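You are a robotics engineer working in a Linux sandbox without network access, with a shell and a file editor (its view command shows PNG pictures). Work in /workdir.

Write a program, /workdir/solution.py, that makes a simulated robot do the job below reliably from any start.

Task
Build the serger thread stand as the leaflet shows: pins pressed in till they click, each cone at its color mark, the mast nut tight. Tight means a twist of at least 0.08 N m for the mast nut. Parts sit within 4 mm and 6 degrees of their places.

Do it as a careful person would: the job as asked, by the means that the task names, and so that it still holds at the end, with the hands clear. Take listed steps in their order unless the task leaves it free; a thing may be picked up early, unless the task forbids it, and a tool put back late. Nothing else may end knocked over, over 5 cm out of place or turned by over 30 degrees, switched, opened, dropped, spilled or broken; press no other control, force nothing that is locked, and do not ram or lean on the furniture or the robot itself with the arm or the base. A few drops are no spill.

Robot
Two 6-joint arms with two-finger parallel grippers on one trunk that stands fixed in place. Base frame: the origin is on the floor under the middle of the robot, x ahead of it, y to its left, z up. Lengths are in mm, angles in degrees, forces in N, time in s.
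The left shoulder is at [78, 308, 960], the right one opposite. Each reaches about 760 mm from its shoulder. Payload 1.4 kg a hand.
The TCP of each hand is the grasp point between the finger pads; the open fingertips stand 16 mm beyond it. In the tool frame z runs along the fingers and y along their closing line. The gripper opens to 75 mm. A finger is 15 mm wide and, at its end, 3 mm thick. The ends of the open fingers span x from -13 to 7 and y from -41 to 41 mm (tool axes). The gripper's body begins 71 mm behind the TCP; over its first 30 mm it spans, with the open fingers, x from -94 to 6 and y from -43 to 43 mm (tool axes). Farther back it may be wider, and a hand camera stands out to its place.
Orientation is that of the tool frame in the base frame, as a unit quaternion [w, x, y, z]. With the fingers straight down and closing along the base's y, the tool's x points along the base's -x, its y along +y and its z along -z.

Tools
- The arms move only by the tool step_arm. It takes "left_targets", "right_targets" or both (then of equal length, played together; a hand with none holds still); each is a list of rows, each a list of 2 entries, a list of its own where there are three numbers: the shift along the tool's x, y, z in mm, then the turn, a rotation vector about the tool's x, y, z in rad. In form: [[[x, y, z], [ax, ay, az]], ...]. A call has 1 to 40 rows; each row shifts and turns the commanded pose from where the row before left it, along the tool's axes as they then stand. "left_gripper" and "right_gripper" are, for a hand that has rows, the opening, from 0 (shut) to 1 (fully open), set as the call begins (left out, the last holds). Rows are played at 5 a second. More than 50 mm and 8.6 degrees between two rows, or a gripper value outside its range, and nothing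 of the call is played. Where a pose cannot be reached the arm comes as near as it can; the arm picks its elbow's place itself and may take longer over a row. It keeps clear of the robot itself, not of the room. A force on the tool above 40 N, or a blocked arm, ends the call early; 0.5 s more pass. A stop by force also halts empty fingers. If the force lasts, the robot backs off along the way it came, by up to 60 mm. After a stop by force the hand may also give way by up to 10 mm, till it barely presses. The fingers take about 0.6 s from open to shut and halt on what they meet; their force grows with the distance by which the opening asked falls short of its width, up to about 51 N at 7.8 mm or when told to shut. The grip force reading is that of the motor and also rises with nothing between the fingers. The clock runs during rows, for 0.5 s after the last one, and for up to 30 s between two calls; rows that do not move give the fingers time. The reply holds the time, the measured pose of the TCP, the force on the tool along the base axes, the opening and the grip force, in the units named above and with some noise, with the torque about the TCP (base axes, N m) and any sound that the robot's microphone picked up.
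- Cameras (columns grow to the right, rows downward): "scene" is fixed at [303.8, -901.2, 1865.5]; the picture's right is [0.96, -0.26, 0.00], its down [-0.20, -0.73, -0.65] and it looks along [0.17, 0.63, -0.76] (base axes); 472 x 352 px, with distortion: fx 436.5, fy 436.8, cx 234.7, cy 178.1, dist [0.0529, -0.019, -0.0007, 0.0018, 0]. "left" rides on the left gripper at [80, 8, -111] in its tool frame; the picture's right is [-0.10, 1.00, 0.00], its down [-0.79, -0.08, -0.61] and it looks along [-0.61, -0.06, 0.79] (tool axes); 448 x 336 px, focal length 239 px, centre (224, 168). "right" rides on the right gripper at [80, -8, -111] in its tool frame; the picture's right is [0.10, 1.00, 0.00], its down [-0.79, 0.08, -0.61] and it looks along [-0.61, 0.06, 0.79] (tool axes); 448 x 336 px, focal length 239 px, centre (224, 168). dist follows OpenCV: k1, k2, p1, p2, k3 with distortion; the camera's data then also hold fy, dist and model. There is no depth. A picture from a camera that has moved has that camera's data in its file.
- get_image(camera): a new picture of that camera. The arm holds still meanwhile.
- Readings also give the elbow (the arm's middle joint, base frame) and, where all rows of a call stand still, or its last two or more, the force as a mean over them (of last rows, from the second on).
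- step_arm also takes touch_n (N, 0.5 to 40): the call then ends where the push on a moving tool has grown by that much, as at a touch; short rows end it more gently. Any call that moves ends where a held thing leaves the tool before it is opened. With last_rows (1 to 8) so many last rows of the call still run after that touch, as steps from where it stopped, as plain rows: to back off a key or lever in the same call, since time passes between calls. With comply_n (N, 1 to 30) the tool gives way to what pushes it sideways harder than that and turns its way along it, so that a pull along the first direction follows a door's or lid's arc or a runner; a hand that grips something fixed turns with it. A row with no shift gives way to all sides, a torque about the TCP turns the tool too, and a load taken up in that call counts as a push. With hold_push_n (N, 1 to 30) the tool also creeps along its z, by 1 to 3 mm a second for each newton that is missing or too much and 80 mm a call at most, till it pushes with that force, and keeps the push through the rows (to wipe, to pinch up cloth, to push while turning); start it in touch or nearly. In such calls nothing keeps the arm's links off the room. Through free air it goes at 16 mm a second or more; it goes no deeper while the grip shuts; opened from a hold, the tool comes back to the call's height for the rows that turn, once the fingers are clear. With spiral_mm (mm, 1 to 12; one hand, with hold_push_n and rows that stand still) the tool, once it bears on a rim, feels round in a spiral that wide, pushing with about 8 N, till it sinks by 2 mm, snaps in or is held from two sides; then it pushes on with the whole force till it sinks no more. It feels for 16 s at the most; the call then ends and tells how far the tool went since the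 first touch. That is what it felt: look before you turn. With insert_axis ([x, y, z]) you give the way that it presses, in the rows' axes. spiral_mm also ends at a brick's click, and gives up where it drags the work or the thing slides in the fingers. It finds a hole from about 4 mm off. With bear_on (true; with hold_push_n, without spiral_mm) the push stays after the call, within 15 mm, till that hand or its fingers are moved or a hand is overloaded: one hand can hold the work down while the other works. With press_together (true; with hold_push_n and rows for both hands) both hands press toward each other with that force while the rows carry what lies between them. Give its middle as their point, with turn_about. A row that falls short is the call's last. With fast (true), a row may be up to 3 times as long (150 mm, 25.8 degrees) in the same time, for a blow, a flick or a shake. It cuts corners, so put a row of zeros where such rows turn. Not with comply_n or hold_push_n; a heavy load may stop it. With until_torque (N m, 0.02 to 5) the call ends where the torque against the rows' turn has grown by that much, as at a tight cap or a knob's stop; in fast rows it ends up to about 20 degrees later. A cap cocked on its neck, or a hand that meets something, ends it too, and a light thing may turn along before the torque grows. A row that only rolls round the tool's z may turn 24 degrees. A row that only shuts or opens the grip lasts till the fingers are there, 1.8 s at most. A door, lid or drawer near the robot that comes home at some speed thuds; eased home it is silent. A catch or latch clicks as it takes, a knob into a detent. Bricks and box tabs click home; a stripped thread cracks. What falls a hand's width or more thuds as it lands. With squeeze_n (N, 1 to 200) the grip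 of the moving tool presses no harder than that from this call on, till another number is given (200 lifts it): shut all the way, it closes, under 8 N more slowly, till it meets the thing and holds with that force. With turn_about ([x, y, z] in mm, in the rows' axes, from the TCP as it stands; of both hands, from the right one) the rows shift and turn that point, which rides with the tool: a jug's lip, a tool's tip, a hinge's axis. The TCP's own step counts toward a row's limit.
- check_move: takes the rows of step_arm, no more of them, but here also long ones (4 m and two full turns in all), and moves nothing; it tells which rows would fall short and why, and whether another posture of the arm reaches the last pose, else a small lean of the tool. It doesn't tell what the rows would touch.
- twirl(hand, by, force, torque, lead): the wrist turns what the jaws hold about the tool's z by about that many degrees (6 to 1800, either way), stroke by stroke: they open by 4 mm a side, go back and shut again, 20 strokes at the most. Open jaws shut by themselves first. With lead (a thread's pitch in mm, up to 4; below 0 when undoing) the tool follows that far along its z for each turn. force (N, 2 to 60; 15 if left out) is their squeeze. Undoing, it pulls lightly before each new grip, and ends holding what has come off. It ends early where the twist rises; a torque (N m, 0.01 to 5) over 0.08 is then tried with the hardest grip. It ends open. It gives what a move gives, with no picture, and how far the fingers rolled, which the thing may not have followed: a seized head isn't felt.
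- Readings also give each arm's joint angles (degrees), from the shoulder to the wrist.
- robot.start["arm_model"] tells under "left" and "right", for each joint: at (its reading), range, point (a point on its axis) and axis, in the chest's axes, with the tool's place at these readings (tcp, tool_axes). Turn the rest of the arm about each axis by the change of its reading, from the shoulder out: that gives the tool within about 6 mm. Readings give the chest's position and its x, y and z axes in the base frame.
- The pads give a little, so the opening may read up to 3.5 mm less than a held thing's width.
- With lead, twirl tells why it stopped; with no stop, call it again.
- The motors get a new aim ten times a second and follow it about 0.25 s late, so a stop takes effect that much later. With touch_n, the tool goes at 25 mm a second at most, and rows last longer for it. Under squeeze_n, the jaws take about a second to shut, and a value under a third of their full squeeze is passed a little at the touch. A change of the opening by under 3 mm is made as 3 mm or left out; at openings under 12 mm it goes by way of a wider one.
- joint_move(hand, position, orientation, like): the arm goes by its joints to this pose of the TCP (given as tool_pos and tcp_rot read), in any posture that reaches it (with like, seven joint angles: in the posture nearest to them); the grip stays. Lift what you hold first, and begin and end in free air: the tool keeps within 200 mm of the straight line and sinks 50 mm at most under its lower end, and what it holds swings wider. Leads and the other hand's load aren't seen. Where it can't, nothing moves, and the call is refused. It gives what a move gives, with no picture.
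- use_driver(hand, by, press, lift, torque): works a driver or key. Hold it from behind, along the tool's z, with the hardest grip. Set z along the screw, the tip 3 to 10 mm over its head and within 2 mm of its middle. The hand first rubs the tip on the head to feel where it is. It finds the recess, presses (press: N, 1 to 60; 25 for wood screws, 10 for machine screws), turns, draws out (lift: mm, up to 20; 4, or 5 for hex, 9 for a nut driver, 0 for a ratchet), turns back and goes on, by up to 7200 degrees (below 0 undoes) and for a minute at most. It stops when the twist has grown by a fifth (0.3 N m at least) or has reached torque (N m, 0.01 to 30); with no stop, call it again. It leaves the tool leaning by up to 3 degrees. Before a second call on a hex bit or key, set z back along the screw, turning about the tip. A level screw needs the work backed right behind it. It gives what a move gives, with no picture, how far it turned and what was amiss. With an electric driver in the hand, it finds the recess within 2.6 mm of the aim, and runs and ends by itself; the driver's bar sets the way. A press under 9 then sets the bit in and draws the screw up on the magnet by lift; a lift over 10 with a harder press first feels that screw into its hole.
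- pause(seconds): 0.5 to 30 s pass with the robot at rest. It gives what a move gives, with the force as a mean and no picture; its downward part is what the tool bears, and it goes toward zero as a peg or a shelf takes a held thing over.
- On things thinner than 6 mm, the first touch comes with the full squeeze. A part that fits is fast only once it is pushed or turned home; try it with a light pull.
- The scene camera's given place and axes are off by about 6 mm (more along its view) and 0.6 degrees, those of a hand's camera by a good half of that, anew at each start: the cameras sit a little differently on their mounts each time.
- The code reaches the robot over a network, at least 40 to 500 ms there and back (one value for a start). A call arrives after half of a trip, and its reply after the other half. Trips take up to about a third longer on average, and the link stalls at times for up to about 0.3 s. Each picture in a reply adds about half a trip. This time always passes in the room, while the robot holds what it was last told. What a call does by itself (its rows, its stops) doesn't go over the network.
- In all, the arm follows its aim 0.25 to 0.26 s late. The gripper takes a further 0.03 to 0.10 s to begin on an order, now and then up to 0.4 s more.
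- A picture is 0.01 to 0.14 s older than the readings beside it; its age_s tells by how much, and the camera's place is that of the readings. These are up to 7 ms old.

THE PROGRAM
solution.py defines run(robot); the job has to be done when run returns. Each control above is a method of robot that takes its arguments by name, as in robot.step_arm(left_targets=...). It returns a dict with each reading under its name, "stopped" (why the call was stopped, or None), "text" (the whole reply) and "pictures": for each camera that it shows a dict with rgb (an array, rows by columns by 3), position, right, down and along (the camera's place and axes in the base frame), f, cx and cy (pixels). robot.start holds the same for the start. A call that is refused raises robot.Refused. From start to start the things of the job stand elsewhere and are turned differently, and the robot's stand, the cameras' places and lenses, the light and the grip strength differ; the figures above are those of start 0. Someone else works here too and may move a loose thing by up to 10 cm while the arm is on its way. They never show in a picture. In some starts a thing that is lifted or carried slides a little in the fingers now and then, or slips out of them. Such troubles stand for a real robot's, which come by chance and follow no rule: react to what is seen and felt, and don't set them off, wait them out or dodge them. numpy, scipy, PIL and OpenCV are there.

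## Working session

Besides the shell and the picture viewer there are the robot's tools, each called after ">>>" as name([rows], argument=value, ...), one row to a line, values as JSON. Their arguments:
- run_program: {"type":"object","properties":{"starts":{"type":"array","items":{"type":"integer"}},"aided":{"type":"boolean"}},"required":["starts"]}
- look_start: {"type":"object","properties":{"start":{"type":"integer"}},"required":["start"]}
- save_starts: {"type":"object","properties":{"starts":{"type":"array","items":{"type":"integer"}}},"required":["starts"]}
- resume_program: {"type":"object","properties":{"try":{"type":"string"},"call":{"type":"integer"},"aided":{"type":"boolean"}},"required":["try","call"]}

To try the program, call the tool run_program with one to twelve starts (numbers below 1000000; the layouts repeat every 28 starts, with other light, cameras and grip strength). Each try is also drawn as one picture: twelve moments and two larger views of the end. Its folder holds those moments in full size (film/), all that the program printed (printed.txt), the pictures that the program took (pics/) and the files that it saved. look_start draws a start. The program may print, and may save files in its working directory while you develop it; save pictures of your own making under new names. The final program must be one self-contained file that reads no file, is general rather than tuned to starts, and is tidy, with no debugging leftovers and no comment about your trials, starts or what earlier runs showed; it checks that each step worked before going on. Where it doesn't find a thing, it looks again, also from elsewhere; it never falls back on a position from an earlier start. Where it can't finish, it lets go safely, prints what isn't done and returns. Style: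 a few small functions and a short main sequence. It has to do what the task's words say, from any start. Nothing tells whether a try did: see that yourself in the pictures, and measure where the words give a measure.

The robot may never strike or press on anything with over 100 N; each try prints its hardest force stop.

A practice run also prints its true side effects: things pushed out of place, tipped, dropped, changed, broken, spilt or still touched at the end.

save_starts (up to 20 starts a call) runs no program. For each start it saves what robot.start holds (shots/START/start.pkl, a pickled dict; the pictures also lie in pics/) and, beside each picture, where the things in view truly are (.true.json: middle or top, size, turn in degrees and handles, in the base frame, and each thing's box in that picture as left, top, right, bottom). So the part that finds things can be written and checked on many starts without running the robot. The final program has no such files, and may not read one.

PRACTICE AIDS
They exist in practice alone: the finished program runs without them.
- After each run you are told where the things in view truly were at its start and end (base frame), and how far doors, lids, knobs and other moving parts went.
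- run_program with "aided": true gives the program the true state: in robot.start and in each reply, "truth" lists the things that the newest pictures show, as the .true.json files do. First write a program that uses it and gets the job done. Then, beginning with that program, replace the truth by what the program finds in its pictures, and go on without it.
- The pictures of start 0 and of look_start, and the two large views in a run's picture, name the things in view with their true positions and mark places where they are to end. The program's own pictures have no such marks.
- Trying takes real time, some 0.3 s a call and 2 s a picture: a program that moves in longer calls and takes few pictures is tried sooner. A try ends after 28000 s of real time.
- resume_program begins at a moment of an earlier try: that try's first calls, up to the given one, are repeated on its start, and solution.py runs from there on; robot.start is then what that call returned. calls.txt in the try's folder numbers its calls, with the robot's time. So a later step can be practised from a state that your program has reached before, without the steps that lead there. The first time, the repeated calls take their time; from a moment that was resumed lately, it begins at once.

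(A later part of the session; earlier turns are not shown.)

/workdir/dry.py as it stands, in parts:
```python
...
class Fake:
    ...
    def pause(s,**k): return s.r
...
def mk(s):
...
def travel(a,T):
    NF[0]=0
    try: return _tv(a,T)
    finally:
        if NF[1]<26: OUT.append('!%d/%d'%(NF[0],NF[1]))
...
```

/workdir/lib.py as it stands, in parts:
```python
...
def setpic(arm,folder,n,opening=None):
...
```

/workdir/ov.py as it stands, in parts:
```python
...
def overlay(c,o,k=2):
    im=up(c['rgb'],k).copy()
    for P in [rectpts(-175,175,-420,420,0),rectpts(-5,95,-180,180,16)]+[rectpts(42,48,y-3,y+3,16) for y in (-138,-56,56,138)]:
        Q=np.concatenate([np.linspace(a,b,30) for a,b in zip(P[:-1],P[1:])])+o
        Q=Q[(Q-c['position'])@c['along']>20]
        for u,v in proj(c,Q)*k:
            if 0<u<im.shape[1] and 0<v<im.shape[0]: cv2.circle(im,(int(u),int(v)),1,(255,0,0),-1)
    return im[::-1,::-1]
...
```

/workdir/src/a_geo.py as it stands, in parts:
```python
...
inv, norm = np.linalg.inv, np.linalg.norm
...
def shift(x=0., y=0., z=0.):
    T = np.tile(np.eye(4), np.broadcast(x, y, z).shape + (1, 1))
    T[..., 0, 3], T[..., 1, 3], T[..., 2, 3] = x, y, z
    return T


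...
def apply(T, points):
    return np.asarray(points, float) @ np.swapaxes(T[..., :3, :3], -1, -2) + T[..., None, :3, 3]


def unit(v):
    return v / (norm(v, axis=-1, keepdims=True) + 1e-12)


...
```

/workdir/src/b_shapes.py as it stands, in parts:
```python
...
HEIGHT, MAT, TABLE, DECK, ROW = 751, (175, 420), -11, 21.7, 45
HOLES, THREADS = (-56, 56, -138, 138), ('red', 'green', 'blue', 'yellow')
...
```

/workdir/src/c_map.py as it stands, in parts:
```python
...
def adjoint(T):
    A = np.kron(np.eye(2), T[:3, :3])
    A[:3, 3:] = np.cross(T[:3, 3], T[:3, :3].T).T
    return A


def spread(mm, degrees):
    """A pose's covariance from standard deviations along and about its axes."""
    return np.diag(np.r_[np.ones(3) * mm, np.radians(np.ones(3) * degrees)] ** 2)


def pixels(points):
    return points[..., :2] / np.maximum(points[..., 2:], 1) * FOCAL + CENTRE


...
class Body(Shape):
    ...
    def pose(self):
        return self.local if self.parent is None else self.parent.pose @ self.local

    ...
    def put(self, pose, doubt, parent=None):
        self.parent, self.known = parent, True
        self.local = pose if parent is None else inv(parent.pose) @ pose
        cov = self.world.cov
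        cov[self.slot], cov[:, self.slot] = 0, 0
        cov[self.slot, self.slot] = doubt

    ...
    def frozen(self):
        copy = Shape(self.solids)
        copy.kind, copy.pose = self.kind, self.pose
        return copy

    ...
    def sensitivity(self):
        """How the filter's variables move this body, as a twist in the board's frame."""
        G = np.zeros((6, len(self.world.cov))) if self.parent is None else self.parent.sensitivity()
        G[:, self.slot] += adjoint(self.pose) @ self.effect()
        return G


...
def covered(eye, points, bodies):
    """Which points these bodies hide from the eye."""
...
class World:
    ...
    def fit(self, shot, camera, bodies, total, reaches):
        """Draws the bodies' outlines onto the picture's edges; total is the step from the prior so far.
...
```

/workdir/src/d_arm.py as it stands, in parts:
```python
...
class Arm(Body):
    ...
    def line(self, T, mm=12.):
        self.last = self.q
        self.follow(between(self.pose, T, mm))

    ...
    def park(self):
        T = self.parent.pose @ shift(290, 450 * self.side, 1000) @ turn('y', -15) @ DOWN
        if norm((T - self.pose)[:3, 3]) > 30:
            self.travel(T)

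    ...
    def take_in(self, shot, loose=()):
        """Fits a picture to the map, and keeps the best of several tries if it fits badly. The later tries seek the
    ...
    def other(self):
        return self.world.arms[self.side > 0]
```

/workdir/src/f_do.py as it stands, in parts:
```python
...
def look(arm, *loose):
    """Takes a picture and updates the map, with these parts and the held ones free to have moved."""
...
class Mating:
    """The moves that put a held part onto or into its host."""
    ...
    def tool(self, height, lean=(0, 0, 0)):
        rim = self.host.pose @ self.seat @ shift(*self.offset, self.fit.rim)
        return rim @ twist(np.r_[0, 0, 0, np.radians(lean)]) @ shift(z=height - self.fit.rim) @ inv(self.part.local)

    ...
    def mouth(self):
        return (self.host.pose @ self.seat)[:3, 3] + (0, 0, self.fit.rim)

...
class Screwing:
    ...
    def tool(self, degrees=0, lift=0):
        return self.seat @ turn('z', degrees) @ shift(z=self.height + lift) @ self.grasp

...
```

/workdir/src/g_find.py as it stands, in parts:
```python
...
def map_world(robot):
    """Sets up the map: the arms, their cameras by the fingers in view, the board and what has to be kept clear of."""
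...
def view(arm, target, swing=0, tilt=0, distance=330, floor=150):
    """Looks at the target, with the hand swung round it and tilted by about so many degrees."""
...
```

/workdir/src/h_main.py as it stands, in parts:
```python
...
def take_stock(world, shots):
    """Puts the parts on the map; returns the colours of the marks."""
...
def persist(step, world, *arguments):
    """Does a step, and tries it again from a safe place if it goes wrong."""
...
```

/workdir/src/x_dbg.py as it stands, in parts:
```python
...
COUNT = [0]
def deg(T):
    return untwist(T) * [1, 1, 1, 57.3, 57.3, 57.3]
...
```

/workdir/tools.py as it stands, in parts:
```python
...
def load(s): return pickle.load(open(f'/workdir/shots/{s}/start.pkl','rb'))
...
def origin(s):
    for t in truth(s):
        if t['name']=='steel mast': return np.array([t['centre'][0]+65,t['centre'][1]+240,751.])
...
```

View /workdir/v/a.png

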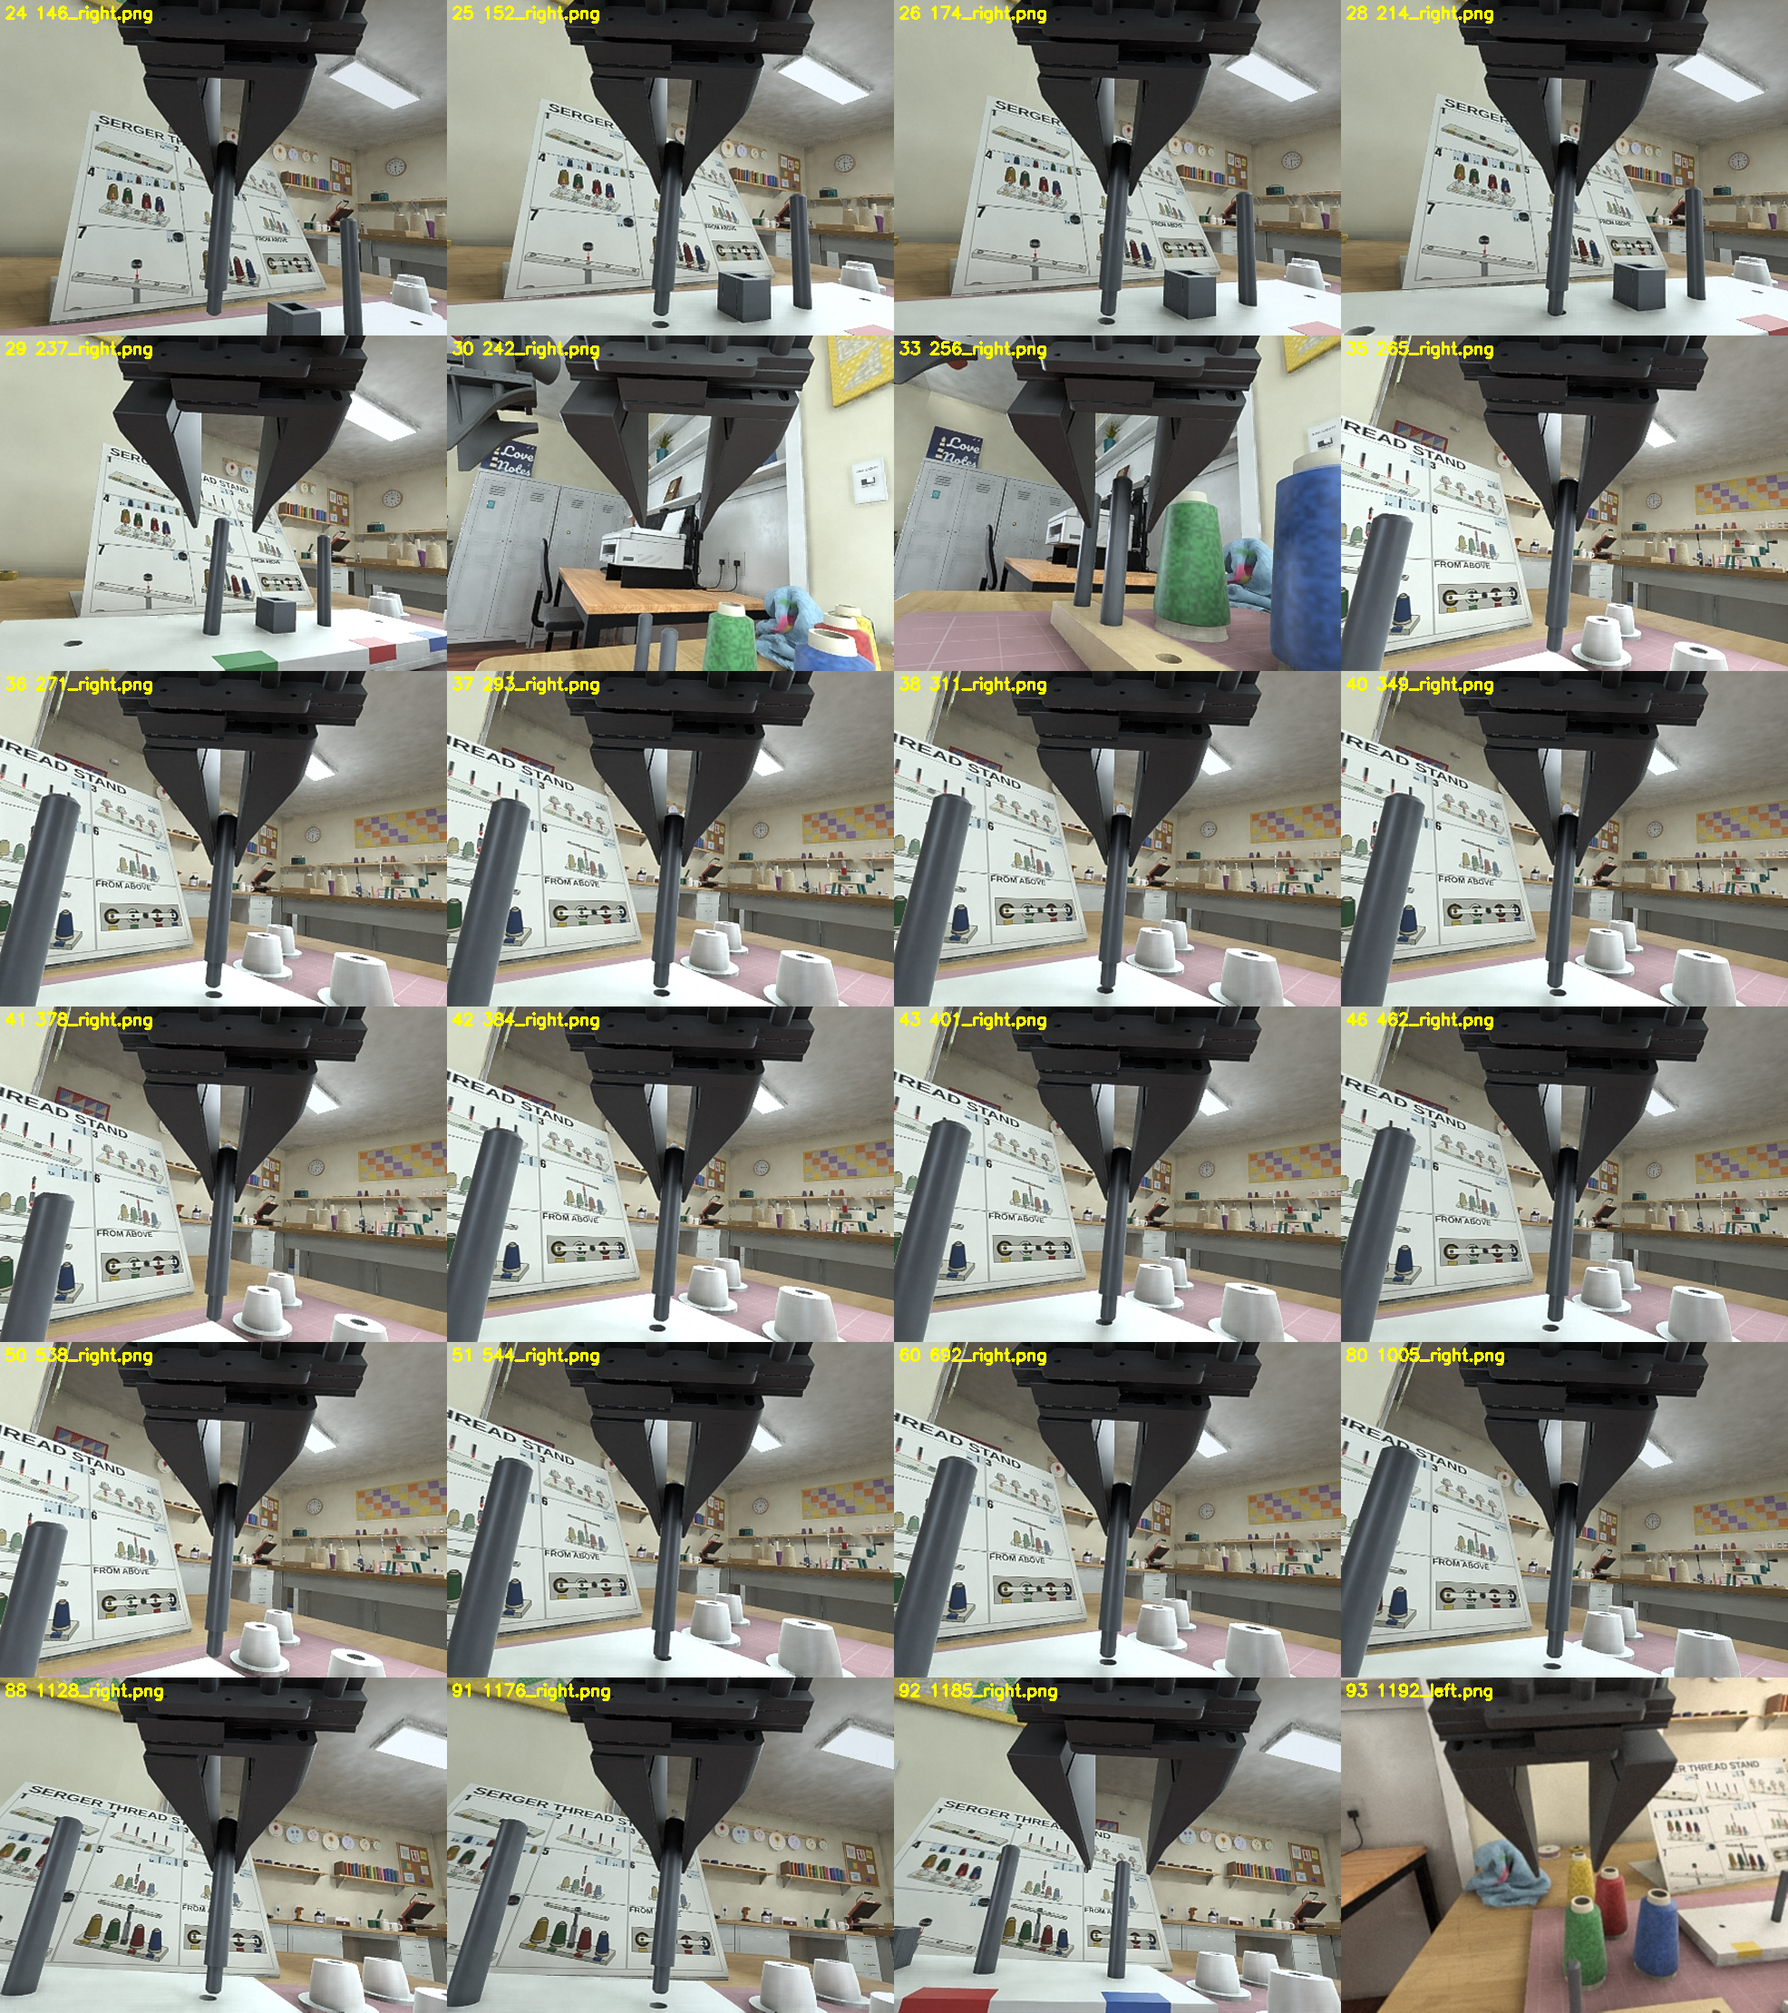

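```bash
cd /workdir && export OMP_NUM_THREADS=1 OPENBLAS_NUM_THREADS=1; sed -n 365,430p runs/042_start408/calls.txt | tr '\n' ';'; echo; cat > dry3.py <<'E'
import dry
from dry import *
def engage(m):
    m.arm.travel(m.tool(m.fit.rim+25)); m.arm.line(m.tool(m.fit.rim+4))
    c=m.arm.camera.pose; d=m.mouth()-c[:3,3]
    s='%s %s dirz %.2f elev %.0f uv %s'%(m.part.kind,m.arm.name,m.arm.pose[2,2],np.degrees(np.arcsin(-unit(d)[2])),pixels(apply(inv(c),[m.mouth()]))[0].round())
    for dist in (250,400):
        r=view(m.arm.other,m.mouth(),0,45,dist,m.mouth()[2]+20)
        s+=' | %d: %s'%(dist,None if r is None else (r.pose[:3,3]-m.mouth()).round())
        if r is not None: s+=' cov %s'%covered(r.pose[:3,3],np.array([m.mouth()+(0,0,5)]),[m.arm.frozen()])
        m.arm.other.park()
    print(s,flush=True)
Mating.engage=engage
for s in map(int,sys.argv[1:]):
    dry.OUT=[]; w=mk(s); print('==',s,tl.origin(s))
    for y in HOLES: persist(install,w,'pin',w.fixed[2],shift(ROW,y,DECK-12))
    print(dry.OUT)
E
timeout 500 python3 dry3.py 16; python3 -c "
import tools as tl
print({s:tuple(tl.origin(s)[:2].astype(int).tolist()) for s in range(28)})"
```

```text
365 775.0 s step_arm;366 777.1 s step_arm;367 779.1 s step_arm;368 781.0 s step_arm;369 782.5 s step_arm;370 786.3 s step_arm;371 788.3 s step_arm;372 790.3 s step_arm;373 792.4 s step_arm;374 793.9 s pause;375 794.3 s get_image;376 796.8 s step_arm;377 799.0 s step_arm;378 800.9 s step_arm;379 802.5 s step_arm;380 806.2 s step_arm;381 808.2 s step_arm;382 810.1 s step_arm;383 812.1 s step_arm;384 813.7 s step_arm;385 817.5 s step_arm;386 819.4 s step_arm;387 821.1 s step_arm;388 824.9 s step_arm;389 826.9 s step_arm;390 828.8 s step_arm;391 830.7 s step_arm;392 832.2 s pause;393 832.6 s get_image;394 835.2 s step_arm;395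 837.1 s step_arm;396 839.1 s step_arm;397 840.6 s step_arm;398 844.4 s step_arm;399 846.3 s step_arm;400 848.3 s step_arm;401 850.2 s step_arm;402 851.8 s step_arm;403 855.5 s step_arm;404 857.4 s step_arm;405 859.0 s step_arm;406 862.9 s step_arm;407 865.0 s step_arm;408 866.9 s step_arm;409 868.9 s step_arm;410 870.4 s pause;411 871.0 s get_image;412 873.5 s step_arm;413 875.5 s step_arm;414 877.5 s step_arm;415 879.1 s step_arm;416 882.8 s step_arm;417 884.8 s step_arm;418 886.8 s step_arm;419 888.8 s step_arm;420 890.3 s step_arm;421 894.1 s step_arm;422 896.1 s step_arm;423 898.1 s step_arm;424 900.2 s step_arm;425 901.7 s step_arm;426 905.5 s step_arm;427 907.5 s step_arm;428 909.5 s step_arm;429 911.5 s step_arm;430 912.9 s pause;
== 16 [565. -70. 751.]
pin right dirz -0.67 elev 36 uv [240.  20.] | 250: None | 400: [-298.  204.  165.] cov [ True]
pin left dirz -0.67 elev 33 uv [219.  36.] | 250: None | 400: [-295. -217.  155.] cov [False]
pin right dirz -0.59 elev 32 uv [242.  11.] | 250: None | 400: [-231.  287.  167.] cov [ True]
pin left dirz -0.81 elev 42 uv [221.  53.] | 250: [-175. -178.   81.] cov [False] | 400: [-303. -202.  172.] cov [False]
['p85', 'NOREST', 'p76', 'NOREST', 'p81', 'NOREST', 'p95', 'NOREST']
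{0: (565, -20), 1: (515, -20), 2: (465, 80), 3: (415, 30), 4: (415, -20), 5: (465, -20), 6: (515, 80), 7: (465, 130), 8: (415, -20), 9: (415, 30), 10: (415, -20), 11: (465, 80), 12: (515, 80), 13: (465, -20), 14: (515, 30), 15: (515, 80), 16: (565, -70), 17: (415, -20), 18: (465, -20), 19: (415, 30), 20: (515, -20), 21: (515, -20), 22: (465, 30), 23: (515, 80), 24: (515, 30), 25: (415, -20), 26: (515, -20), 27: (465, 80)}
```

>>> save_starts(starts=[408])

```text
shots/408: start.pkl, pics/000_scene.true.json, pics/000_right.true.json, pics/000_left.true.json
```

```bash
cd /workdir && export OMP_NUM_THREADS=1 OPENBLAS_NUM_THREADS=1; cat > rep408.py <<'E'
import lib
from lib import *
F='042_start408'
r=types.SimpleNamespace(start=tl.load(408)); w,shots=map_world(r); L,R=w.arms
for k in range(11):
    a=L if k<5 else R
    if k==5: L.known=False
    s=setpic(a,F,k,75); a.take_in(s); shots.append(s)
lib.survey=lambda w:[]
take_stock(w,[s for s in shots if s.pose is not None])
print([(p.kind,p.known,(p.pose[:3,3]+tl.origin(408)).round().tolist()) for p in w.parts[6:]])
os.makedirs('v/r',exist_ok=True); os.chdir('v/r')
def lk(k,op,*loose):
    R.snap=lambda:setpic(R,F,k,op); COUNT[0]=k
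    s=look(R,*loose)
    if s.pose is None: print(k,'NOFIT'); s.pose=R.camera.pose
    overlay(w,s)
def pin(k0,k1,y):
    setpic(R,F,k0+3,33.4); p=min(w.parts[:4],key=lambda p:norm((p.pose-R.pose)[:2,3]))
    for k in range(k0,k0+4): lk(k,33.4,p)
    p.put(p.pose,spread(.9,1.5),R); R.load=p
    lk(k0+4,10.4); seat=shift(ROW,y,DECK-12)
    for k in range(k0+5,k1):
        lk(k,10.4,w.fixed[2]); G=adjoint(inv(shift(*p.pose[:3,3])))@p.sensitivity()
        print(k,'tip',(p.pose-seat)[:3,3],'axis',p.pose[:2,2]*57.3,'sd',np.sqrt(np.diag(G@w.cov@G.T))[:3],'local',p.local[:3,3],'err',deg(inv(R.reading)@R.local),' '.join('%s %.2f/%.0f'%(b.kind,b.match,b.seen) for b in w.fixed+w.parts if b.known and b.seen>4),flush=True)
    p.put(seat,spread(.7,.7)); R.load=None; lk(k1,33.4,p); p.done=True
pin(11,18,-56); pin(19,29,56); pin(30,92,-138)
E
timeout 560 python3 rep408.py
```

```text
[('cone', np.True_, [655.0, 221.0, 751.0]), ('cone', np.True_, [575.0, 274.0, 752.0]), ('cone', np.True_, [575.0, 183.0, 751.0]), ('cone', np.True_, [742.0, 254.0, 753.0]), ('bar', np.True_, [496.0, -69.0, 751.0]), ('holder', np.True_, [580.0, -325.0, 751.0]), ('holder', np.True_, [711.0, -413.0, 751.0]), ('holder', np.True_, [671.0, -325.0, 751.0]), ('holder', np.True_, [403.0, -403.0, 754.0]), ('nut', np.True_, [449.0, -509.0, 760.0])]
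16 tip [-0.7  -3.7  35.82] axis [ 0.97 -0.11] sd [0.7  0.28 0.43] local [47.58  0.12 56.63] err [ 7.48 -0.61 11.84  2.18  2.41 -3.48] mat 0.96/53 base 0.97/156 socket 0.94/115 pin 0.83/66 holder 0.92/18 holder 0.83/109 holder 0.92/161
17 tip [-0.2  -0.26 17.66] axis [ 1.15 -0.27] sd [0.79 0.29 0.37] local [47.8   0.05 56.55] err [ 7.77 -0.94 12.12  2.18  2.49 -3.49] mat 0.96/54 base 0.97/191 socket 0.87/130 pin 0.81/66 holder 0.90/82 holder 0.93/160
24 tip [-0.78 -0.7  35.14] axis [-0.73  0.28] sd [1.72 1.07 0.56] local [66.99 -0.37 30.39] err [11.66 -0.27  8.84  1.51  0.93 -5.15] mat 0.77/52 base 0.94/92 socket 0.89/96 pin 0.88/62 pin 0.74/66 holder 0.68/62 holder 0.64/68
25 tip [ 0.81  0.38 17.03] axis [-0.79  0.28] sd [1.55 0.91 0.49] local [66.82 -0.34 31.24] err [11.5  -2.4   9.89  1.72  0.92 -5.07] mat 0.21/48 base 0.89/141 socket 0.77/131 pin 0.72/71 pin 0.73/66 holder 0.66/59 holder 0.60/57
26 tip [ 0.28 -0.19 15.73] axis [-0.49  0.25] sd [1.43 0.85 0.47] local [66.7  -0.27 31.67] err [11.36 -2.8  10.19  1.76  0.93 -5.01] mat 0.17/47 base 0.91/141 socket 0.85/131 pin 0.80/70 pin 0.76/66 holder 0.71/58 holder 0.61/57
27 tip [-0.74  1.34 12.32] axis [0.23 0.17] sd [1.33 0.78 0.4 ] local [66.94 -0.29 31.44] err [11.78 -2.62 10.04  1.7   0.97 -5.03] mat 0.87/47 base 0.93/145 socket 0.87/130 pin 0.75/70 pin 0.79/66 holder 0.67/58 holder 0.60/56
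28 tip [-0.1   1.88 11.5 ] axis [0.11 0.06] sd [1.88 1.04 0.41] local [67.05 -0.25 31.08] err [11.92 -3.05 10.44  1.74  0.98 -5.04] mat 0.91/47 base 0.94/144 socket 0.87/130 pin 0.73/70 pin 0.75/60 holder 0.67/51 holder 0.64/56
35 tip [-1.75  1.83 35.87] axis [-0.15 -0.15] sd [1.22 1.11 0.45] local [67.35  0.01 31.87] err [12.11  1.01  5.87  1.45  1.04 -5.01] mat 0.76/46 base 0.96/28 pin 0.62/43 pin 0.80/65 holder 0.95/66 holder 0.85/75 holder 0.88/131
36 tip [ 1.16  0.24 16.23] axis [-0.63  0.38] sd [1.18 1.09 0.44] local [67.1   0.08 32.84] err [11.37 -0.38  7.27  1.68  1.03 -4.93] mat 0.89/38 base 0.89/81 pin 0.56/54 pin 0.77/65 holder 0.90/92 holder 0.65/72 holder 0.84/125
37 tip [-0.3   1.94 16.4 ] axis [ 0.14 -0.04] sd [1.08 1.02 0.43] local [67.06 -0.   33.1 ] err [11.33 -0.53  7.78  1.76  1.05 -4.91] mat 0.90/39 base 0.95/79 pin 0.71/56 pin 0.76/66 holder 0.89/97 holder 0.76/71 holder 0.87/128
38 tip [-1.46  0.29 14.92] axis [ 0.51 -0.15] sd [1.15 1.08 0.41] local [67.17 -0.04 32.98] err [11.11 -0.48  7.7   1.77  1.05 -4.92] mat 0.92/37 base 0.91/79 pin 0.71/54 pin 0.75/66 holder 0.91/102 holder 0.75/71 holder 0.84/128
39 tip [ 1.35  0.67 17.48] axis [-0.15 -0.06] sd [1.01 0.95 0.4 ] local [67.17 -0.06 33.1 ] err [11.26 -0.47  7.6   1.76  1.07 -4.92] mat 0.89/38 base 0.95/80 pin 0.69/53 pin 0.77/65 holder 0.88/91 holder 0.73/72 holder 0.93/130
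40 tip [ 2.    1.38 15.48] axis [ 0.55 -0.2 ] sd [0.98 0.93 0.38] local [67.03 -0.05 32.69] err [11.38 -0.57  7.84  1.79  1.08 -4.92] mat 0.87/38 base 0.96/79 pin 0.57/55 pin 0.79/65 holder 0.89/98 holder 0.69/72 holder 0.87/128
41 tip [-2.06  3.5  38.65] axis [ 0.73 -0.45] sd [1.08 1.   0.37] local [66.45 -0.1  31.27] err [11.71  0.73  6.91  1.64  1.1  -4.97] mat 0.81/48 base 1.00/28 pin 0.60/43 pin 0.78/64 holder 0.96/65 holder 0.79/76 holder 0.91/134
42 tip [-1.57  0.08 17.06] axis [ 0.75 -0.34] sd [0.99 0.94 0.36] local [66.51 -0.11 30.86] err [11.59 -0.44  7.69  1.77  1.11 -4.94] mat 0.92/38 base 0.97/80 pin 0.59/52 pin 0.82/65 holder 0.88/95 holder 0.71/72 holder 0.87/129
43 tip [-1.58 -0.55 14.14] axis [ 0.14 -0.14] sd [1.03 0.98 0.35] local [66.52 -0.11 30.94] err [11.58 -0.47  7.53  1.74  1.09 -4.97] mat 0.67/39 base 0.90/79 pin 0.61/53 pin 0.74/65 holder 0.92/101 holder 0.71/71 holder 0.87/116
44 tip [ 3.31 -2.19 16.2 ] axis [-0.11 -0.09] sd [0.96 0.92 0.34] local [66.57 -0.14 31.04] err [11.65 -0.53  7.6   1.77  1.1  -4.94] mat 0.85/39 base 0.93/81 pin 0.59/49 pin 0.82/65 holder 0.91/90 holder 0.72/73 holder 0.86/128
45 tip [-2.57 -1.42 16.74] axis [ 0.68 -0.33] sd [0.97 0.92 0.35] local [66.63 -0.22 30.66] err [11.25 -0.59  7.74  1.81  1.08 -4.93] mat 0.72/40 base 0.95/80 pin 0.55/50 pin 0.81/64 holder 0.90/95 holder 0.69/72 holder 0.89/129
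46 tip [-1.47 -0.88 16.64] axis [-0.13 -0.13] sd [0.96 0.91 0.34] local [66.64 -0.21 30.86] err [11.19 -0.58  7.8   1.78  1.07 -4.92] mat 0.74/39 base 0.99/81 pin 0.45/51 pin 0.82/65 holder 0.90/95 holder 0.69/72 holder 0.85/126
47 tip [-1.24 -1.26 15.95] axis [ 0.46 -0.26] sd [1.   0.95 0.36] local [66.78 -0.25 30.55] err [11.45 -0.65  7.9   1.8   1.1  -4.95] mat 0.74/39 base 0.93/81 pin 0.64/50 pin 0.78/65 holder 0.90/95 holder 0.65/72 holder 0.86/126
48 tip [-2.56  1.55 16.68] axis [0.02 0.09] sd [0.96 0.92 0.34] local [66.7  -0.28 30.56] err [11.24 -0.56  7.71  1.76  1.07 -4.95] mat 0.86/37 base 0.91/80 pin 0.50/56 pin 0.80/65 holder 0.92/94 holder 0.75/72 holder 0.88/117
49 tip [-2.25 -1.13 15.75] axis [0.04 0.21] sd [0.92 0.89 0.33] local [66.65 -0.27 30.77] err [11.39 -0.47  7.5   1.75  1.08 -4.98] mat 0.77/39 base 0.87/81 pin 0.59/52 pin 0.80/65 holder 0.87/94 holder 0.63/71 holder 0.80/119
50 tip [-3.71  1.62 37.39] axis [ 0.43 -0.22] sd [1.12 1.05 0.35] local [66.78 -0.24 30.52] err [11.73  0.06  7.53  1.74  1.11 -5.  ] mat 0.87/46 base 1.00/29 pin 0.66/41 pin 0.81/65 holder 0.96/66 holder 0.84/75 holder 0.90/132
51 tip [ 0.    2.29 14.11] axis [-0.15 -0.12] sd [1.17 1.1  0.34] local [66.65 -0.22 30.81] err [11.67 -0.63  7.62  1.76  1.11 -4.99] mat 0.61/38 base 0.82/78 pin 0.79/58 pin 0.73/65 holder 0.91/99 holder 0.68/71 holder 0.86/113
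52 tip [-0.65  0.83 15.57] axis [-0.2   0.49] sd [1.04 0.99 0.32] local [66.55 -0.23 31.01] err [11.32 -0.42  7.54  1.73  1.07 -4.99] mat 0.74/38 base 0.87/82 pin 0.79/56 pin 0.79/65 holder 0.90/93 holder 0.68/71 holder 0.87/114
53 tip [ 0.24  1.12 18.27] axis [ 0.43 -0.62] sd [1.04 0.99 0.35] local [66.9  -0.21 30.2 ] err [11.52 -0.57  7.6   1.79  1.09 -4.98] mat 0.87/38 base 0.93/81 pin 0.58/52 pin 0.83/65 holder 0.93/90 holder 0.71/72 holder 0.87/128
54 tip [-2.18  1.5  14.26] axis [0.01 0.1 ] sd [1.19 1.14 0.34] local [66.85 -0.16 30.13] err [11.44 -0.57  7.58  1.75  1.06 -4.99] mat 0.39/38 base 0.83/77 pin 0.59/56 pin 0.76/65 holder 0.91/96 holder 0.64/71 holder 0.88/110
55 tip [ 0.31  0.34 16.16] axis [ 0.62 -0.66] sd [1.06 1.01 0.36] local [67.12 -0.17 29.53] err [11.54 -0.79  7.55  1.81  1.09 -4.99] mat 0.79/39 base 0.91/80 pin 0.71/52 pin 0.80/65 holder 0.90/92 holder 0.68/73 holder 0.82/119
56 tip [ 0.05 -4.01 14.52] axis [ 0.7  -0.21] sd [1.03 0.99 0.35] local [67.02 -0.18 29.64] err [11.71 -0.57  7.66  1.79  1.12 -4.97] mat 0.74/39 base 0.90/82 pin 0.52/48 pin 0.82/65 holder 0.91/92 holder 0.68/72 holder 0.83/119
57 tip [-0.41  1.18 15.71] axis [0.15 0.16] sd [0.97 0.93 0.33] local [66.97 -0.13 29.78] err [11.62 -0.41  7.49  1.73  1.09 -5.  ] mat 0.61/38 base 0.84/82 pin 0.58/55 pin 0.80/65 holder 0.87/90 holder 0.64/71 holder 0.84/114
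58 tip [ 2.75  0.93 16.95] axis [-0.14 -0.34] sd [1.06 1.01 0.34] local [67.08 -0.13 29.5 ] err [11.67 -0.46  7.53  1.75  1.09 -4.98] mat 0.84/38 base 0.85/80 pin 0.60/53 pin 0.82/65 holder 0.91/86 holder 0.70/71 holder 0.89/117
59 tip [ 0.5   0.39 34.11] axis [ 0.46 -0.47] sd [1.09 1.02 0.35] local [67.06 -0.16 29.43] err [11.48 -0.22  7.76  1.79  1.08 -4.98] mat 0.78/45 base 0.97/29 pin 0.58/40 pin 0.82/65 holder 0.97/66 holder 0.81/76 holder 0.89/132
60 tip [ 0.16  1.09 15.54] axis [-0.24  0.09] sd [1.02 0.97 0.34] local [67.06 -0.14 29.62] err [11.75 -0.39  7.31  1.72  1.09 -5.02] mat 0.45/38 base 0.86/82 pin 0.67/55 pin 0.80/65 holder 0.91/90 holder 0.73/72 holder 0.88/112
61 tip [-0.73 -0.18 16.01] axis [0.04 0.03] sd [1.03 0.99 0.34] local [67.13 -0.14 29.46] err [11.83 -0.42  7.32  1.73  1.09 -5.04] mat 0.56/39 base 0.87/81 pin 0.68/53 pin 0.82/65 holder 0.91/89 holder 0.68/72 holder 0.84/114
62 tip [ 0.35 -0.73 18.06] axis [-0.02 -0.28] sd [1.07 1.02 0.34] local [67.17 -0.12 29.15] err [11.51 -0.36  7.4   1.74  1.08 -4.98] mat 0.82/39 base 0.91/79 pin 0.74/50 pin 0.82/65 holder 0.91/84 holder 0.75/72 holder 0.88/119
63 tip [-3.42 -2.25 14.52] axis [ 0.71 -0.32] sd [1.11 1.07 0.35] local [67.32 -0.09 28.71] err [11.61 -0.64  7.51  1.77  1.1  -5.01] mat 0.39/38 base 0.81/81 pin 0.76/50 pin 0.78/65 holder 0.89/91 holder 0.68/72 holder 0.87/112
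64 tip [ 1.62  0.22 16.25] axis [ 0.13 -0.23] sd [1.05 1.   0.33] local [67.29 -0.14 28.66] err [11.77 -0.44  7.35  1.73  1.09 -5.02] mat 0.55/40 base 0.86/80 pin 0.67/52 pin 0.86/64 holder 0.90/85 holder 0.75/71 holder 0.85/113
65 tip [ 2.24  1.24 16.42] axis [-0.11 -0.38] sd [1.05 1.01 0.33] local [67.29 -0.17 28.65] err [11.67 -0.45  7.24  1.72  1.06 -5.01] mat 0.56/39 base 0.84/81 pin 0.77/53 pin 0.84/64 holder 0.90/86 holder 0.71/70 holder 0.83/112
66 tip [-1.52  2.4  14.28] axis [ 0.27 -0.  ] sd [1.2  1.15 0.36] local [67.36 -0.15 28.62] err [11.54 -0.52  7.34  1.72  1.06 -5.02] mat 0.53/38 base 0.84/80 pin 0.72/58 pin 0.79/64 holder 0.92/86 holder 0.65/70 holder 0.87/105
67 tip [ 2.24  2.05 16.82] axis [ 0.02 -0.27] sd [1.04 0.99 0.33] local [67.4  -0.11 28.3 ] err [11.82 -0.71  7.41  1.75  1.07 -5.05] mat 0.44/39 base 0.83/81 pin 0.63/54 pin 0.81/65 holder 0.90/83 holder 0.71/70 holder 0.81/111
68 tip [ 0.9   5.22 37.55] axis [-0.03 -0.32] sd [1.06 0.99 0.33] local [67.44 -0.13 28.15] err [12.47  1.    6.46  1.52  1.12 -5.04] mat 0.85/40 base 1.00/19 pin 0.56/46 pin 0.81/65 holder 0.99/63 holder 0.85/75 holder 0.89/90
69 tip [ 0.38 -0.01 17.93] axis [-0.04 -0.22] sd [1.05 1.   0.33] local [67.46 -0.14 27.98] err [11.76 -0.52  7.37  1.71  1.08 -5.01] mat 0.45/40 base 0.84/79 pin 0.72/51 pin 0.84/65 holder 0.92/81 holder 0.70/71 holder 0.86/113
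70 tip [ 1.12 -0.34 14.8 ] axis [-0.04  0.49] sd [1.   0.95 0.31] local [67.3  -0.13 28.52] err [11.9  -0.45  7.35  1.68  1.11 -5.01] mat 0.78/40 base 0.87/83 pin 0.68/54 pin 0.85/65 holder 0.93/83 holder 0.71/71 holder 0.83/104
71 tip [-0.25  0.57 17.04] axis [-0.14 -0.21] sd [1.06 1.01 0.32] local [67.4  -0.14 28.24] err [11.87 -0.57  7.46  1.72  1.1  -5.02] mat 0.40/40 base 0.90/80 pin 0.79/52 pin 0.86/65 holder 0.93/83 holder 0.68/72 holder 0.88/111
72 tip [ 0.39 -1.97 15.56] axis [-0.03 -0.22] sd [1.08 1.02 0.33] local [67.47 -0.15 27.94] err [12.04 -0.6   7.49  1.72  1.12 -5.02] mat 0.66/38 base 0.87/82 pin 0.66/50 pin 0.85/65 holder 0.94/83 holder 0.70/73 holder 0.90/108
73 tip [-2.16 -0.17 16.4 ] axis [ 0.16 -0.15] sd [1.09 1.04 0.34] local [67.54 -0.15 27.73] err [11.64 -0.5   7.55  1.71  1.07 -4.99] mat 0.63/38 base 0.88/80 pin 0.64/53 pin 0.84/65 holder 0.92/83 holder 0.69/72 holder 0.86/108
74 tip [-1.28  2.26 16.37] axis [ 0.14 -0.05] sd [1.09 1.04 0.33] local [67.61 -0.15 27.35] err [11.75 -0.36  7.32  1.67  1.06 -5.03] mat 0.87/39 base 0.89/81 pin 0.61/56 pin 0.82/65 holder 0.90/82 holder 0.74/71 holder 0.87/101
75 tip [-2.37 -2.32 16.19] axis [ 0.24 -0.17] sd [1.1  1.05 0.33] local [67.69 -0.2  27.1 ] err [11.95 -0.52  7.3   1.68  1.1  -5.05] mat 0.90/39 base 0.90/82 pin 0.74/50 pin 0.87/64 holder 0.94/82 holder 0.70/73 holder 0.85/107
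76 tip [-1.31  0.38 15.62] axis [0.16 0.25] sd [1.04 0.99 0.31] local [67.5  -0.18 27.53] err [11.86 -0.37  7.22  1.67  1.08 -5.07] mat 0.90/39 base 0.91/80 pin 0.70/54 pin 0.84/64 holder 0.89/82 holder 0.70/72 holder 0.78/99
77 tip [-0.97  6.52 37.29] axis [ 0.32 -0.83] sd [1.12 1.04 0.34] local [67.68 -0.18 27.16] err [12.47  0.95  6.48  1.52  1.12 -5.04] mat 0.90/40 base 1.00/19 pin 0.61/47 pin 0.86/64 holder 0.98/63 holder 0.78/77 holder 0.90/88
78 tip [-1.82  2.1  16.25] axis [ 0.47 -0.16] sd [1.09 1.04 0.33] local [67.67 -0.19 26.91] err [11.99 -0.12  6.84  1.62  1.08 -5.06] mat 0.90/39 base 0.89/80 pin 0.82/56 pin 0.87/63 holder 0.89/81 holder 0.69/71 holder 0.84/99
79 tip [ 1.34 -2.88 15.72] axis [0.06 0.3 ] sd [1.12 1.07 0.33] local [67.71 -0.12 26.92] err [12.21 -0.37  7.02  1.66  1.1  -5.11] mat 0.90/39 base 0.86/82 pin 0.54/50 pin 0.82/65 holder 0.94/78 holder 0.67/72 holder 0.81/99
80 tip [ 1.53 -1.6  16.01] axis [0.1  0.15] sd [1.09 1.04 0.32] local [67.74 -0.15 26.86] err [12.21 -0.46  7.1   1.67  1.1  -5.11] mat 0.93/40 base 0.90/79 pin 0.53/51 pin 0.82/65 holder 0.92/78 holder 0.68/72 holder 0.83/100
81 tip [ 0.44  0.77 15.08] axis [-0.17  0.31] sd [1.08 1.04 0.32] local [67.54 -0.15 27.34] err [11.82 -0.52  7.05  1.67  1.05 -5.08] mat 0.68/19 base 0.86/82 pin 0.71/55 pin 0.84/64 holder 0.90/80 holder 0.63/70 holder 0.76/93
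82 tip [ 0.42  0.7  16.27] axis [ 0.14 -0.13] sd [1.11 1.06 0.32] local [67.7  -0.15 26.9 ] err [11.99 -0.56  7.02  1.68  1.09 -5.08] mat 0.87/39 base 0.91/80 pin 0.82/54 pin 0.84/64 holder 0.92/80 holder 0.72/71 holder 0.86/99
83 tip [ 0.7  -1.71 14.26] axis [ 0.09 -0.05] sd [1.13 1.08 0.33] local [67.62 -0.15 27.  ] err [12.12 -0.78  7.25  1.7   1.12 -5.06] mat 0.84/19 base 0.90/81 pin 0.62/53 pin 0.83/64 holder 0.91/82 holder 0.75/71 holder 0.82/94
84 tip [-2.99  1.62 14.31] axis [0.04 0.13] sd [1.54 1.47 0.33] local [67.65 -0.08 27.13] err [11.72 -0.67  7.21  1.69  1.06 -5.05] mat 0.83/18 base 0.86/80 pin 0.58/57 pin 0.74/65 holder 0.89/82 holder 0.73/72 holder 0.77/91
85 tip [-1.16 -1.14 15.53] axis [ 0.49 -0.35] sd [1.23 1.17 0.36] local [67.86 -0.12 26.41] err [11.89 -0.43  7.04  1.67  1.09 -5.07] mat 0.90/39 base 0.89/80 pin 0.59/51 pin 0.84/64 holder 0.87/82 holder 0.70/73 holder 0.85/99
86 tip [-3.4   7.16 31.64] axis [ 0.67 -0.71] sd [1.75 0.47 0.37] local [67.76 -0.16 26.14] err [16.54  2.27  7.76  1.09  3.08 -3.83] mat 0.34/38 base 0.98/56 pin 0.66/60 pin 0.81/64 holder 0.78/84 holder 0.90/68
87 tip [-0.67  0.94 14.98] axis [ 0.01 -0.06] sd [1.5  0.42 0.33] local [67.68 -0.14 26.35] err [16.01  0.72  8.61  1.32  3.04 -3.75] mat 0.67/9 base 0.96/85 pin 0.74/74 pin 0.83/64 holder 0.80/17 holder 0.76/122 holder 0.85/109
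88 tip [-0.03 -2.18 15.11] axis [-0.09  0.32] sd [1.58 0.44 0.31] local [67.77 -0.14 26.1 ] err [15.84  0.96  8.57  1.3   2.99 -3.75] mat 0.75/8 base 0.95/84 pin 0.89/72 pin 0.80/64 holder 0.96/19 holder 0.71/122 holder 0.89/103
89 tip [ 0.08 -0.03 15.14] axis [0.43 0.04] sd [1.51 0.42 0.31] local [67.85 -0.15 25.76] err [15.79  0.99  8.71  1.3   2.98 -3.75] mat 0.67/9 base 0.97/85 pin 0.76/74 pin 0.80/64 holder 0.89/17 holder 0.79/124 holder 0.85/103
90 tip [-1.56 -1.23 16.26] axis [0.31 0.15] sd [1.53 0.43 0.29] local [67.89 -0.15 25.58] err [15.64  1.14  8.67  1.26  2.96 -3.76] mat 0.75/8 base 0.98/84 pin 0.82/74 pin 0.84/64 holder 0.89/19 holder 0.73/122 holder 0.87/99
91 tip [ 2.64 -0.76 17.33] axis [ 0.39 -0.24] sd [1.54 0.43 0.31] local [68.02 -0.15 25.2 ] err [15.77  0.9   8.81  1.29  2.97 -3.74] mat 0.70/10 base 0.95/76 pin 0.79/69 pin 0.81/64 holder 0.89/14 holder 0.76/121 holder 0.88/90
```

```bash
cd /workdir && cat > solution.py <<'E'
def run(robot):
    print(robot.start['text'])
    print(robot.pause(seconds=1)['text'])
E
```

```text
(no output)
```

>>> resume_program(try="042_start415", call=89)

```text
start 415: the program ran to its end; ended at 151 s after 1 calls; force stops 1, the hardest at 40 N; side effects: stand pin1 is still touched; picture: runs/044_start415/film.png
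truly, at the start (base frame, mm): cone holder middle [524.0, -215.0, 768.0], turned 3.0 degrees; serger cone middle [616.0, 392.0, 803.0], turned 76.0 degrees; cone holder middle [366.0, -156.0, 768.0], turned -100.0 degrees; serger cone middle [525.0, 425.0, 803.0], turned -90.0 degrees; cone holder middle [634.0, -158.0, 768.0], turned -136.0 degrees; serger cone middle [633.0, 310.0, 803.0], turned -161.0 degrees; cone holder middle [713.0, -255.0, 763.0], turned 159.0 degrees; serger cone middle [532.0, 342.0, 803.0], turned -6.0 degrees; steel mast middle [450.0, -160.0, 806.0], turned -90.0 degrees; mast extension middle [450.0, -220.0, 807.0], turned -90.0 degrees; thread guide bar middle [478.0, 98.0, 757.0], turned -89.0 degrees; spool pin middle [445.0, 445.0, 799.0], turned -90.0 degrees; spool pin middle [445.0, 399.0, 799.0], turned -90.0 degrees; spool pin middle [445.0, 353.0, 799.0], turned -90.0 degrees; spool pin middle [445.0, 307.0, 799.0], turned -90.0 degrees; mast nut middle [400.0, -299.0, 759.0], turned 70.0 degrees
truly, at the end (base frame, mm): cone holder middle [524.0, -215.0, 768.0], turned 3.0 degrees; serger cone middle [616.0, 392.0, 803.0], turned 76.0 degrees; cone holder middle [366.0, -156.0, 768.0], turned -100.0 degrees; serger cone middle [525.0, 425.0, 803.0], turned -90.0 degrees; cone holder middle [634.0, -158.0, 768.0], turned -136.0 degrees; serger cone middle [633.0, 310.0, 803.0], turned -161.0 degrees; cone holder middle [713.0, -255.0, 763.0], turned 160.0 degrees; serger cone middle [532.0, 342.0, 803.0], turned -6.0 degrees; steel mast middle [450.0, -160.0, 806.0], turned -90.0 degrees; mast extension middle [450.0, -220.0, 807.0], turned -90.0 degrees; thread guide bar middle [478.0, 98.0, 757.0], turned -89.0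 degrees; spool pin middle [445.0, 445.0, 799.0], turned -90.0 degrees; spool pin middle [561.0, 24.0, 807.0], turned -135.0 degrees; spool pin middle [445.0, 353.0, 799.0], turned -90.0 degrees; spool pin middle [445.0, 307.0, 799.0], turned -90.0 degrees; mast nut middle [400.0, -299.0, 759.0], turned 70.0 degrees
t: 149.4
left_tool_pos: [565.1, 19.3, 839.9]
left_tcp_rot: [0.253, 0.266, 0.927, -0.071]
left_contact_force: [0.1, 0.0, 2.7]
left_wrist_torque: [0.02, -0.03, 0.01]
left_opening: 10.5
left_finger_force: 57.2
left_joint angles: [28.8, 57.9, 0.0, 52.9, 38.7, 88.5, -2.8]
left_elbow: [273.2, 181.8, 1100.2]
right_tool_pos: [284.8, -459.1, 1005.9]
right_tcp_rot: [0.161, -0.008, 0.986, -0.033]
right_contact_force: [-0.7, 0.4, -0.1]
right_wrist_torque: [-0.01, -0.03, -0.02]
right_opening: 74.9
right_finger_force: 0.2
right_joint angles: [-34.6, -7.3, 0.0, 105.2, 64.6, 82.6, -34.4]
right_elbow: [49.0, -292.0, 1222.0]
left joints allow a turn about the tool's z of: [110.0, -120.0]
chest position: [-0.1, -0.1, 959.9]
chest axes: [[1.0, 0.0, 0.0001], [0.0, 1.0, 0.0], [-0.0001, 0.0, 1.0]]
heard: snap
stops so far: 1, the hardest at 40 N
stopped in row 6 (left hand): the force on the tool passed its limit at 40 N (the readings are from after the stop); the commanded pose is now the measured one
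t: 151.0
left_tool_pos: [565.1, 19.2, 840.0]
left_tcp_rot: [0.253, 0.266, 0.927, -0.072]
left_contact_force: [-1.5, -0.4, 2.6]
left_mean force: [-0.28, 0.21, 2.44]
left_wrist_torque: [0.07, 0.11, -0.03]
left_opening: 10.5
left_finger_force: 56.9
left_joint angles: [28.8, 57.9, 0.0, 52.9, 38.7, 88.5, -2.8]
left_elbow: [273.2, 181.8, 1100.2]
right_tool_pos: [284.8, -459.1, 1005.9]
right_tcp_rot: [0.161, -0.008, 0.986, -0.033]
right_contact_force: [0.2, 0.8, 0.1]
right_mean force: [0.02, 0.53, -0.33]
right_wrist_torque: [-0.01, 0.01, 0.0]
right_opening: 74.9
right_finger_force: 0.0
right_joint angles: [-34.6, -7.3, 0.0, 105.2, 64.6, 82.6, -34.4]
right_elbow: [49.0, -292.0, 1222.0]
chest position: [-0.1, -0.1, 959.9]
chest axes: [[1.0, 0.0, 0.0001], [0.0, 1.0, 0.0], [-0.0001, 0.0, 1.0]]
stops so far: 1, the hardest at 40 N
```

```bash
cd /workdir && cp old/final_v1.py solution.py
```

```text
(no output)
```

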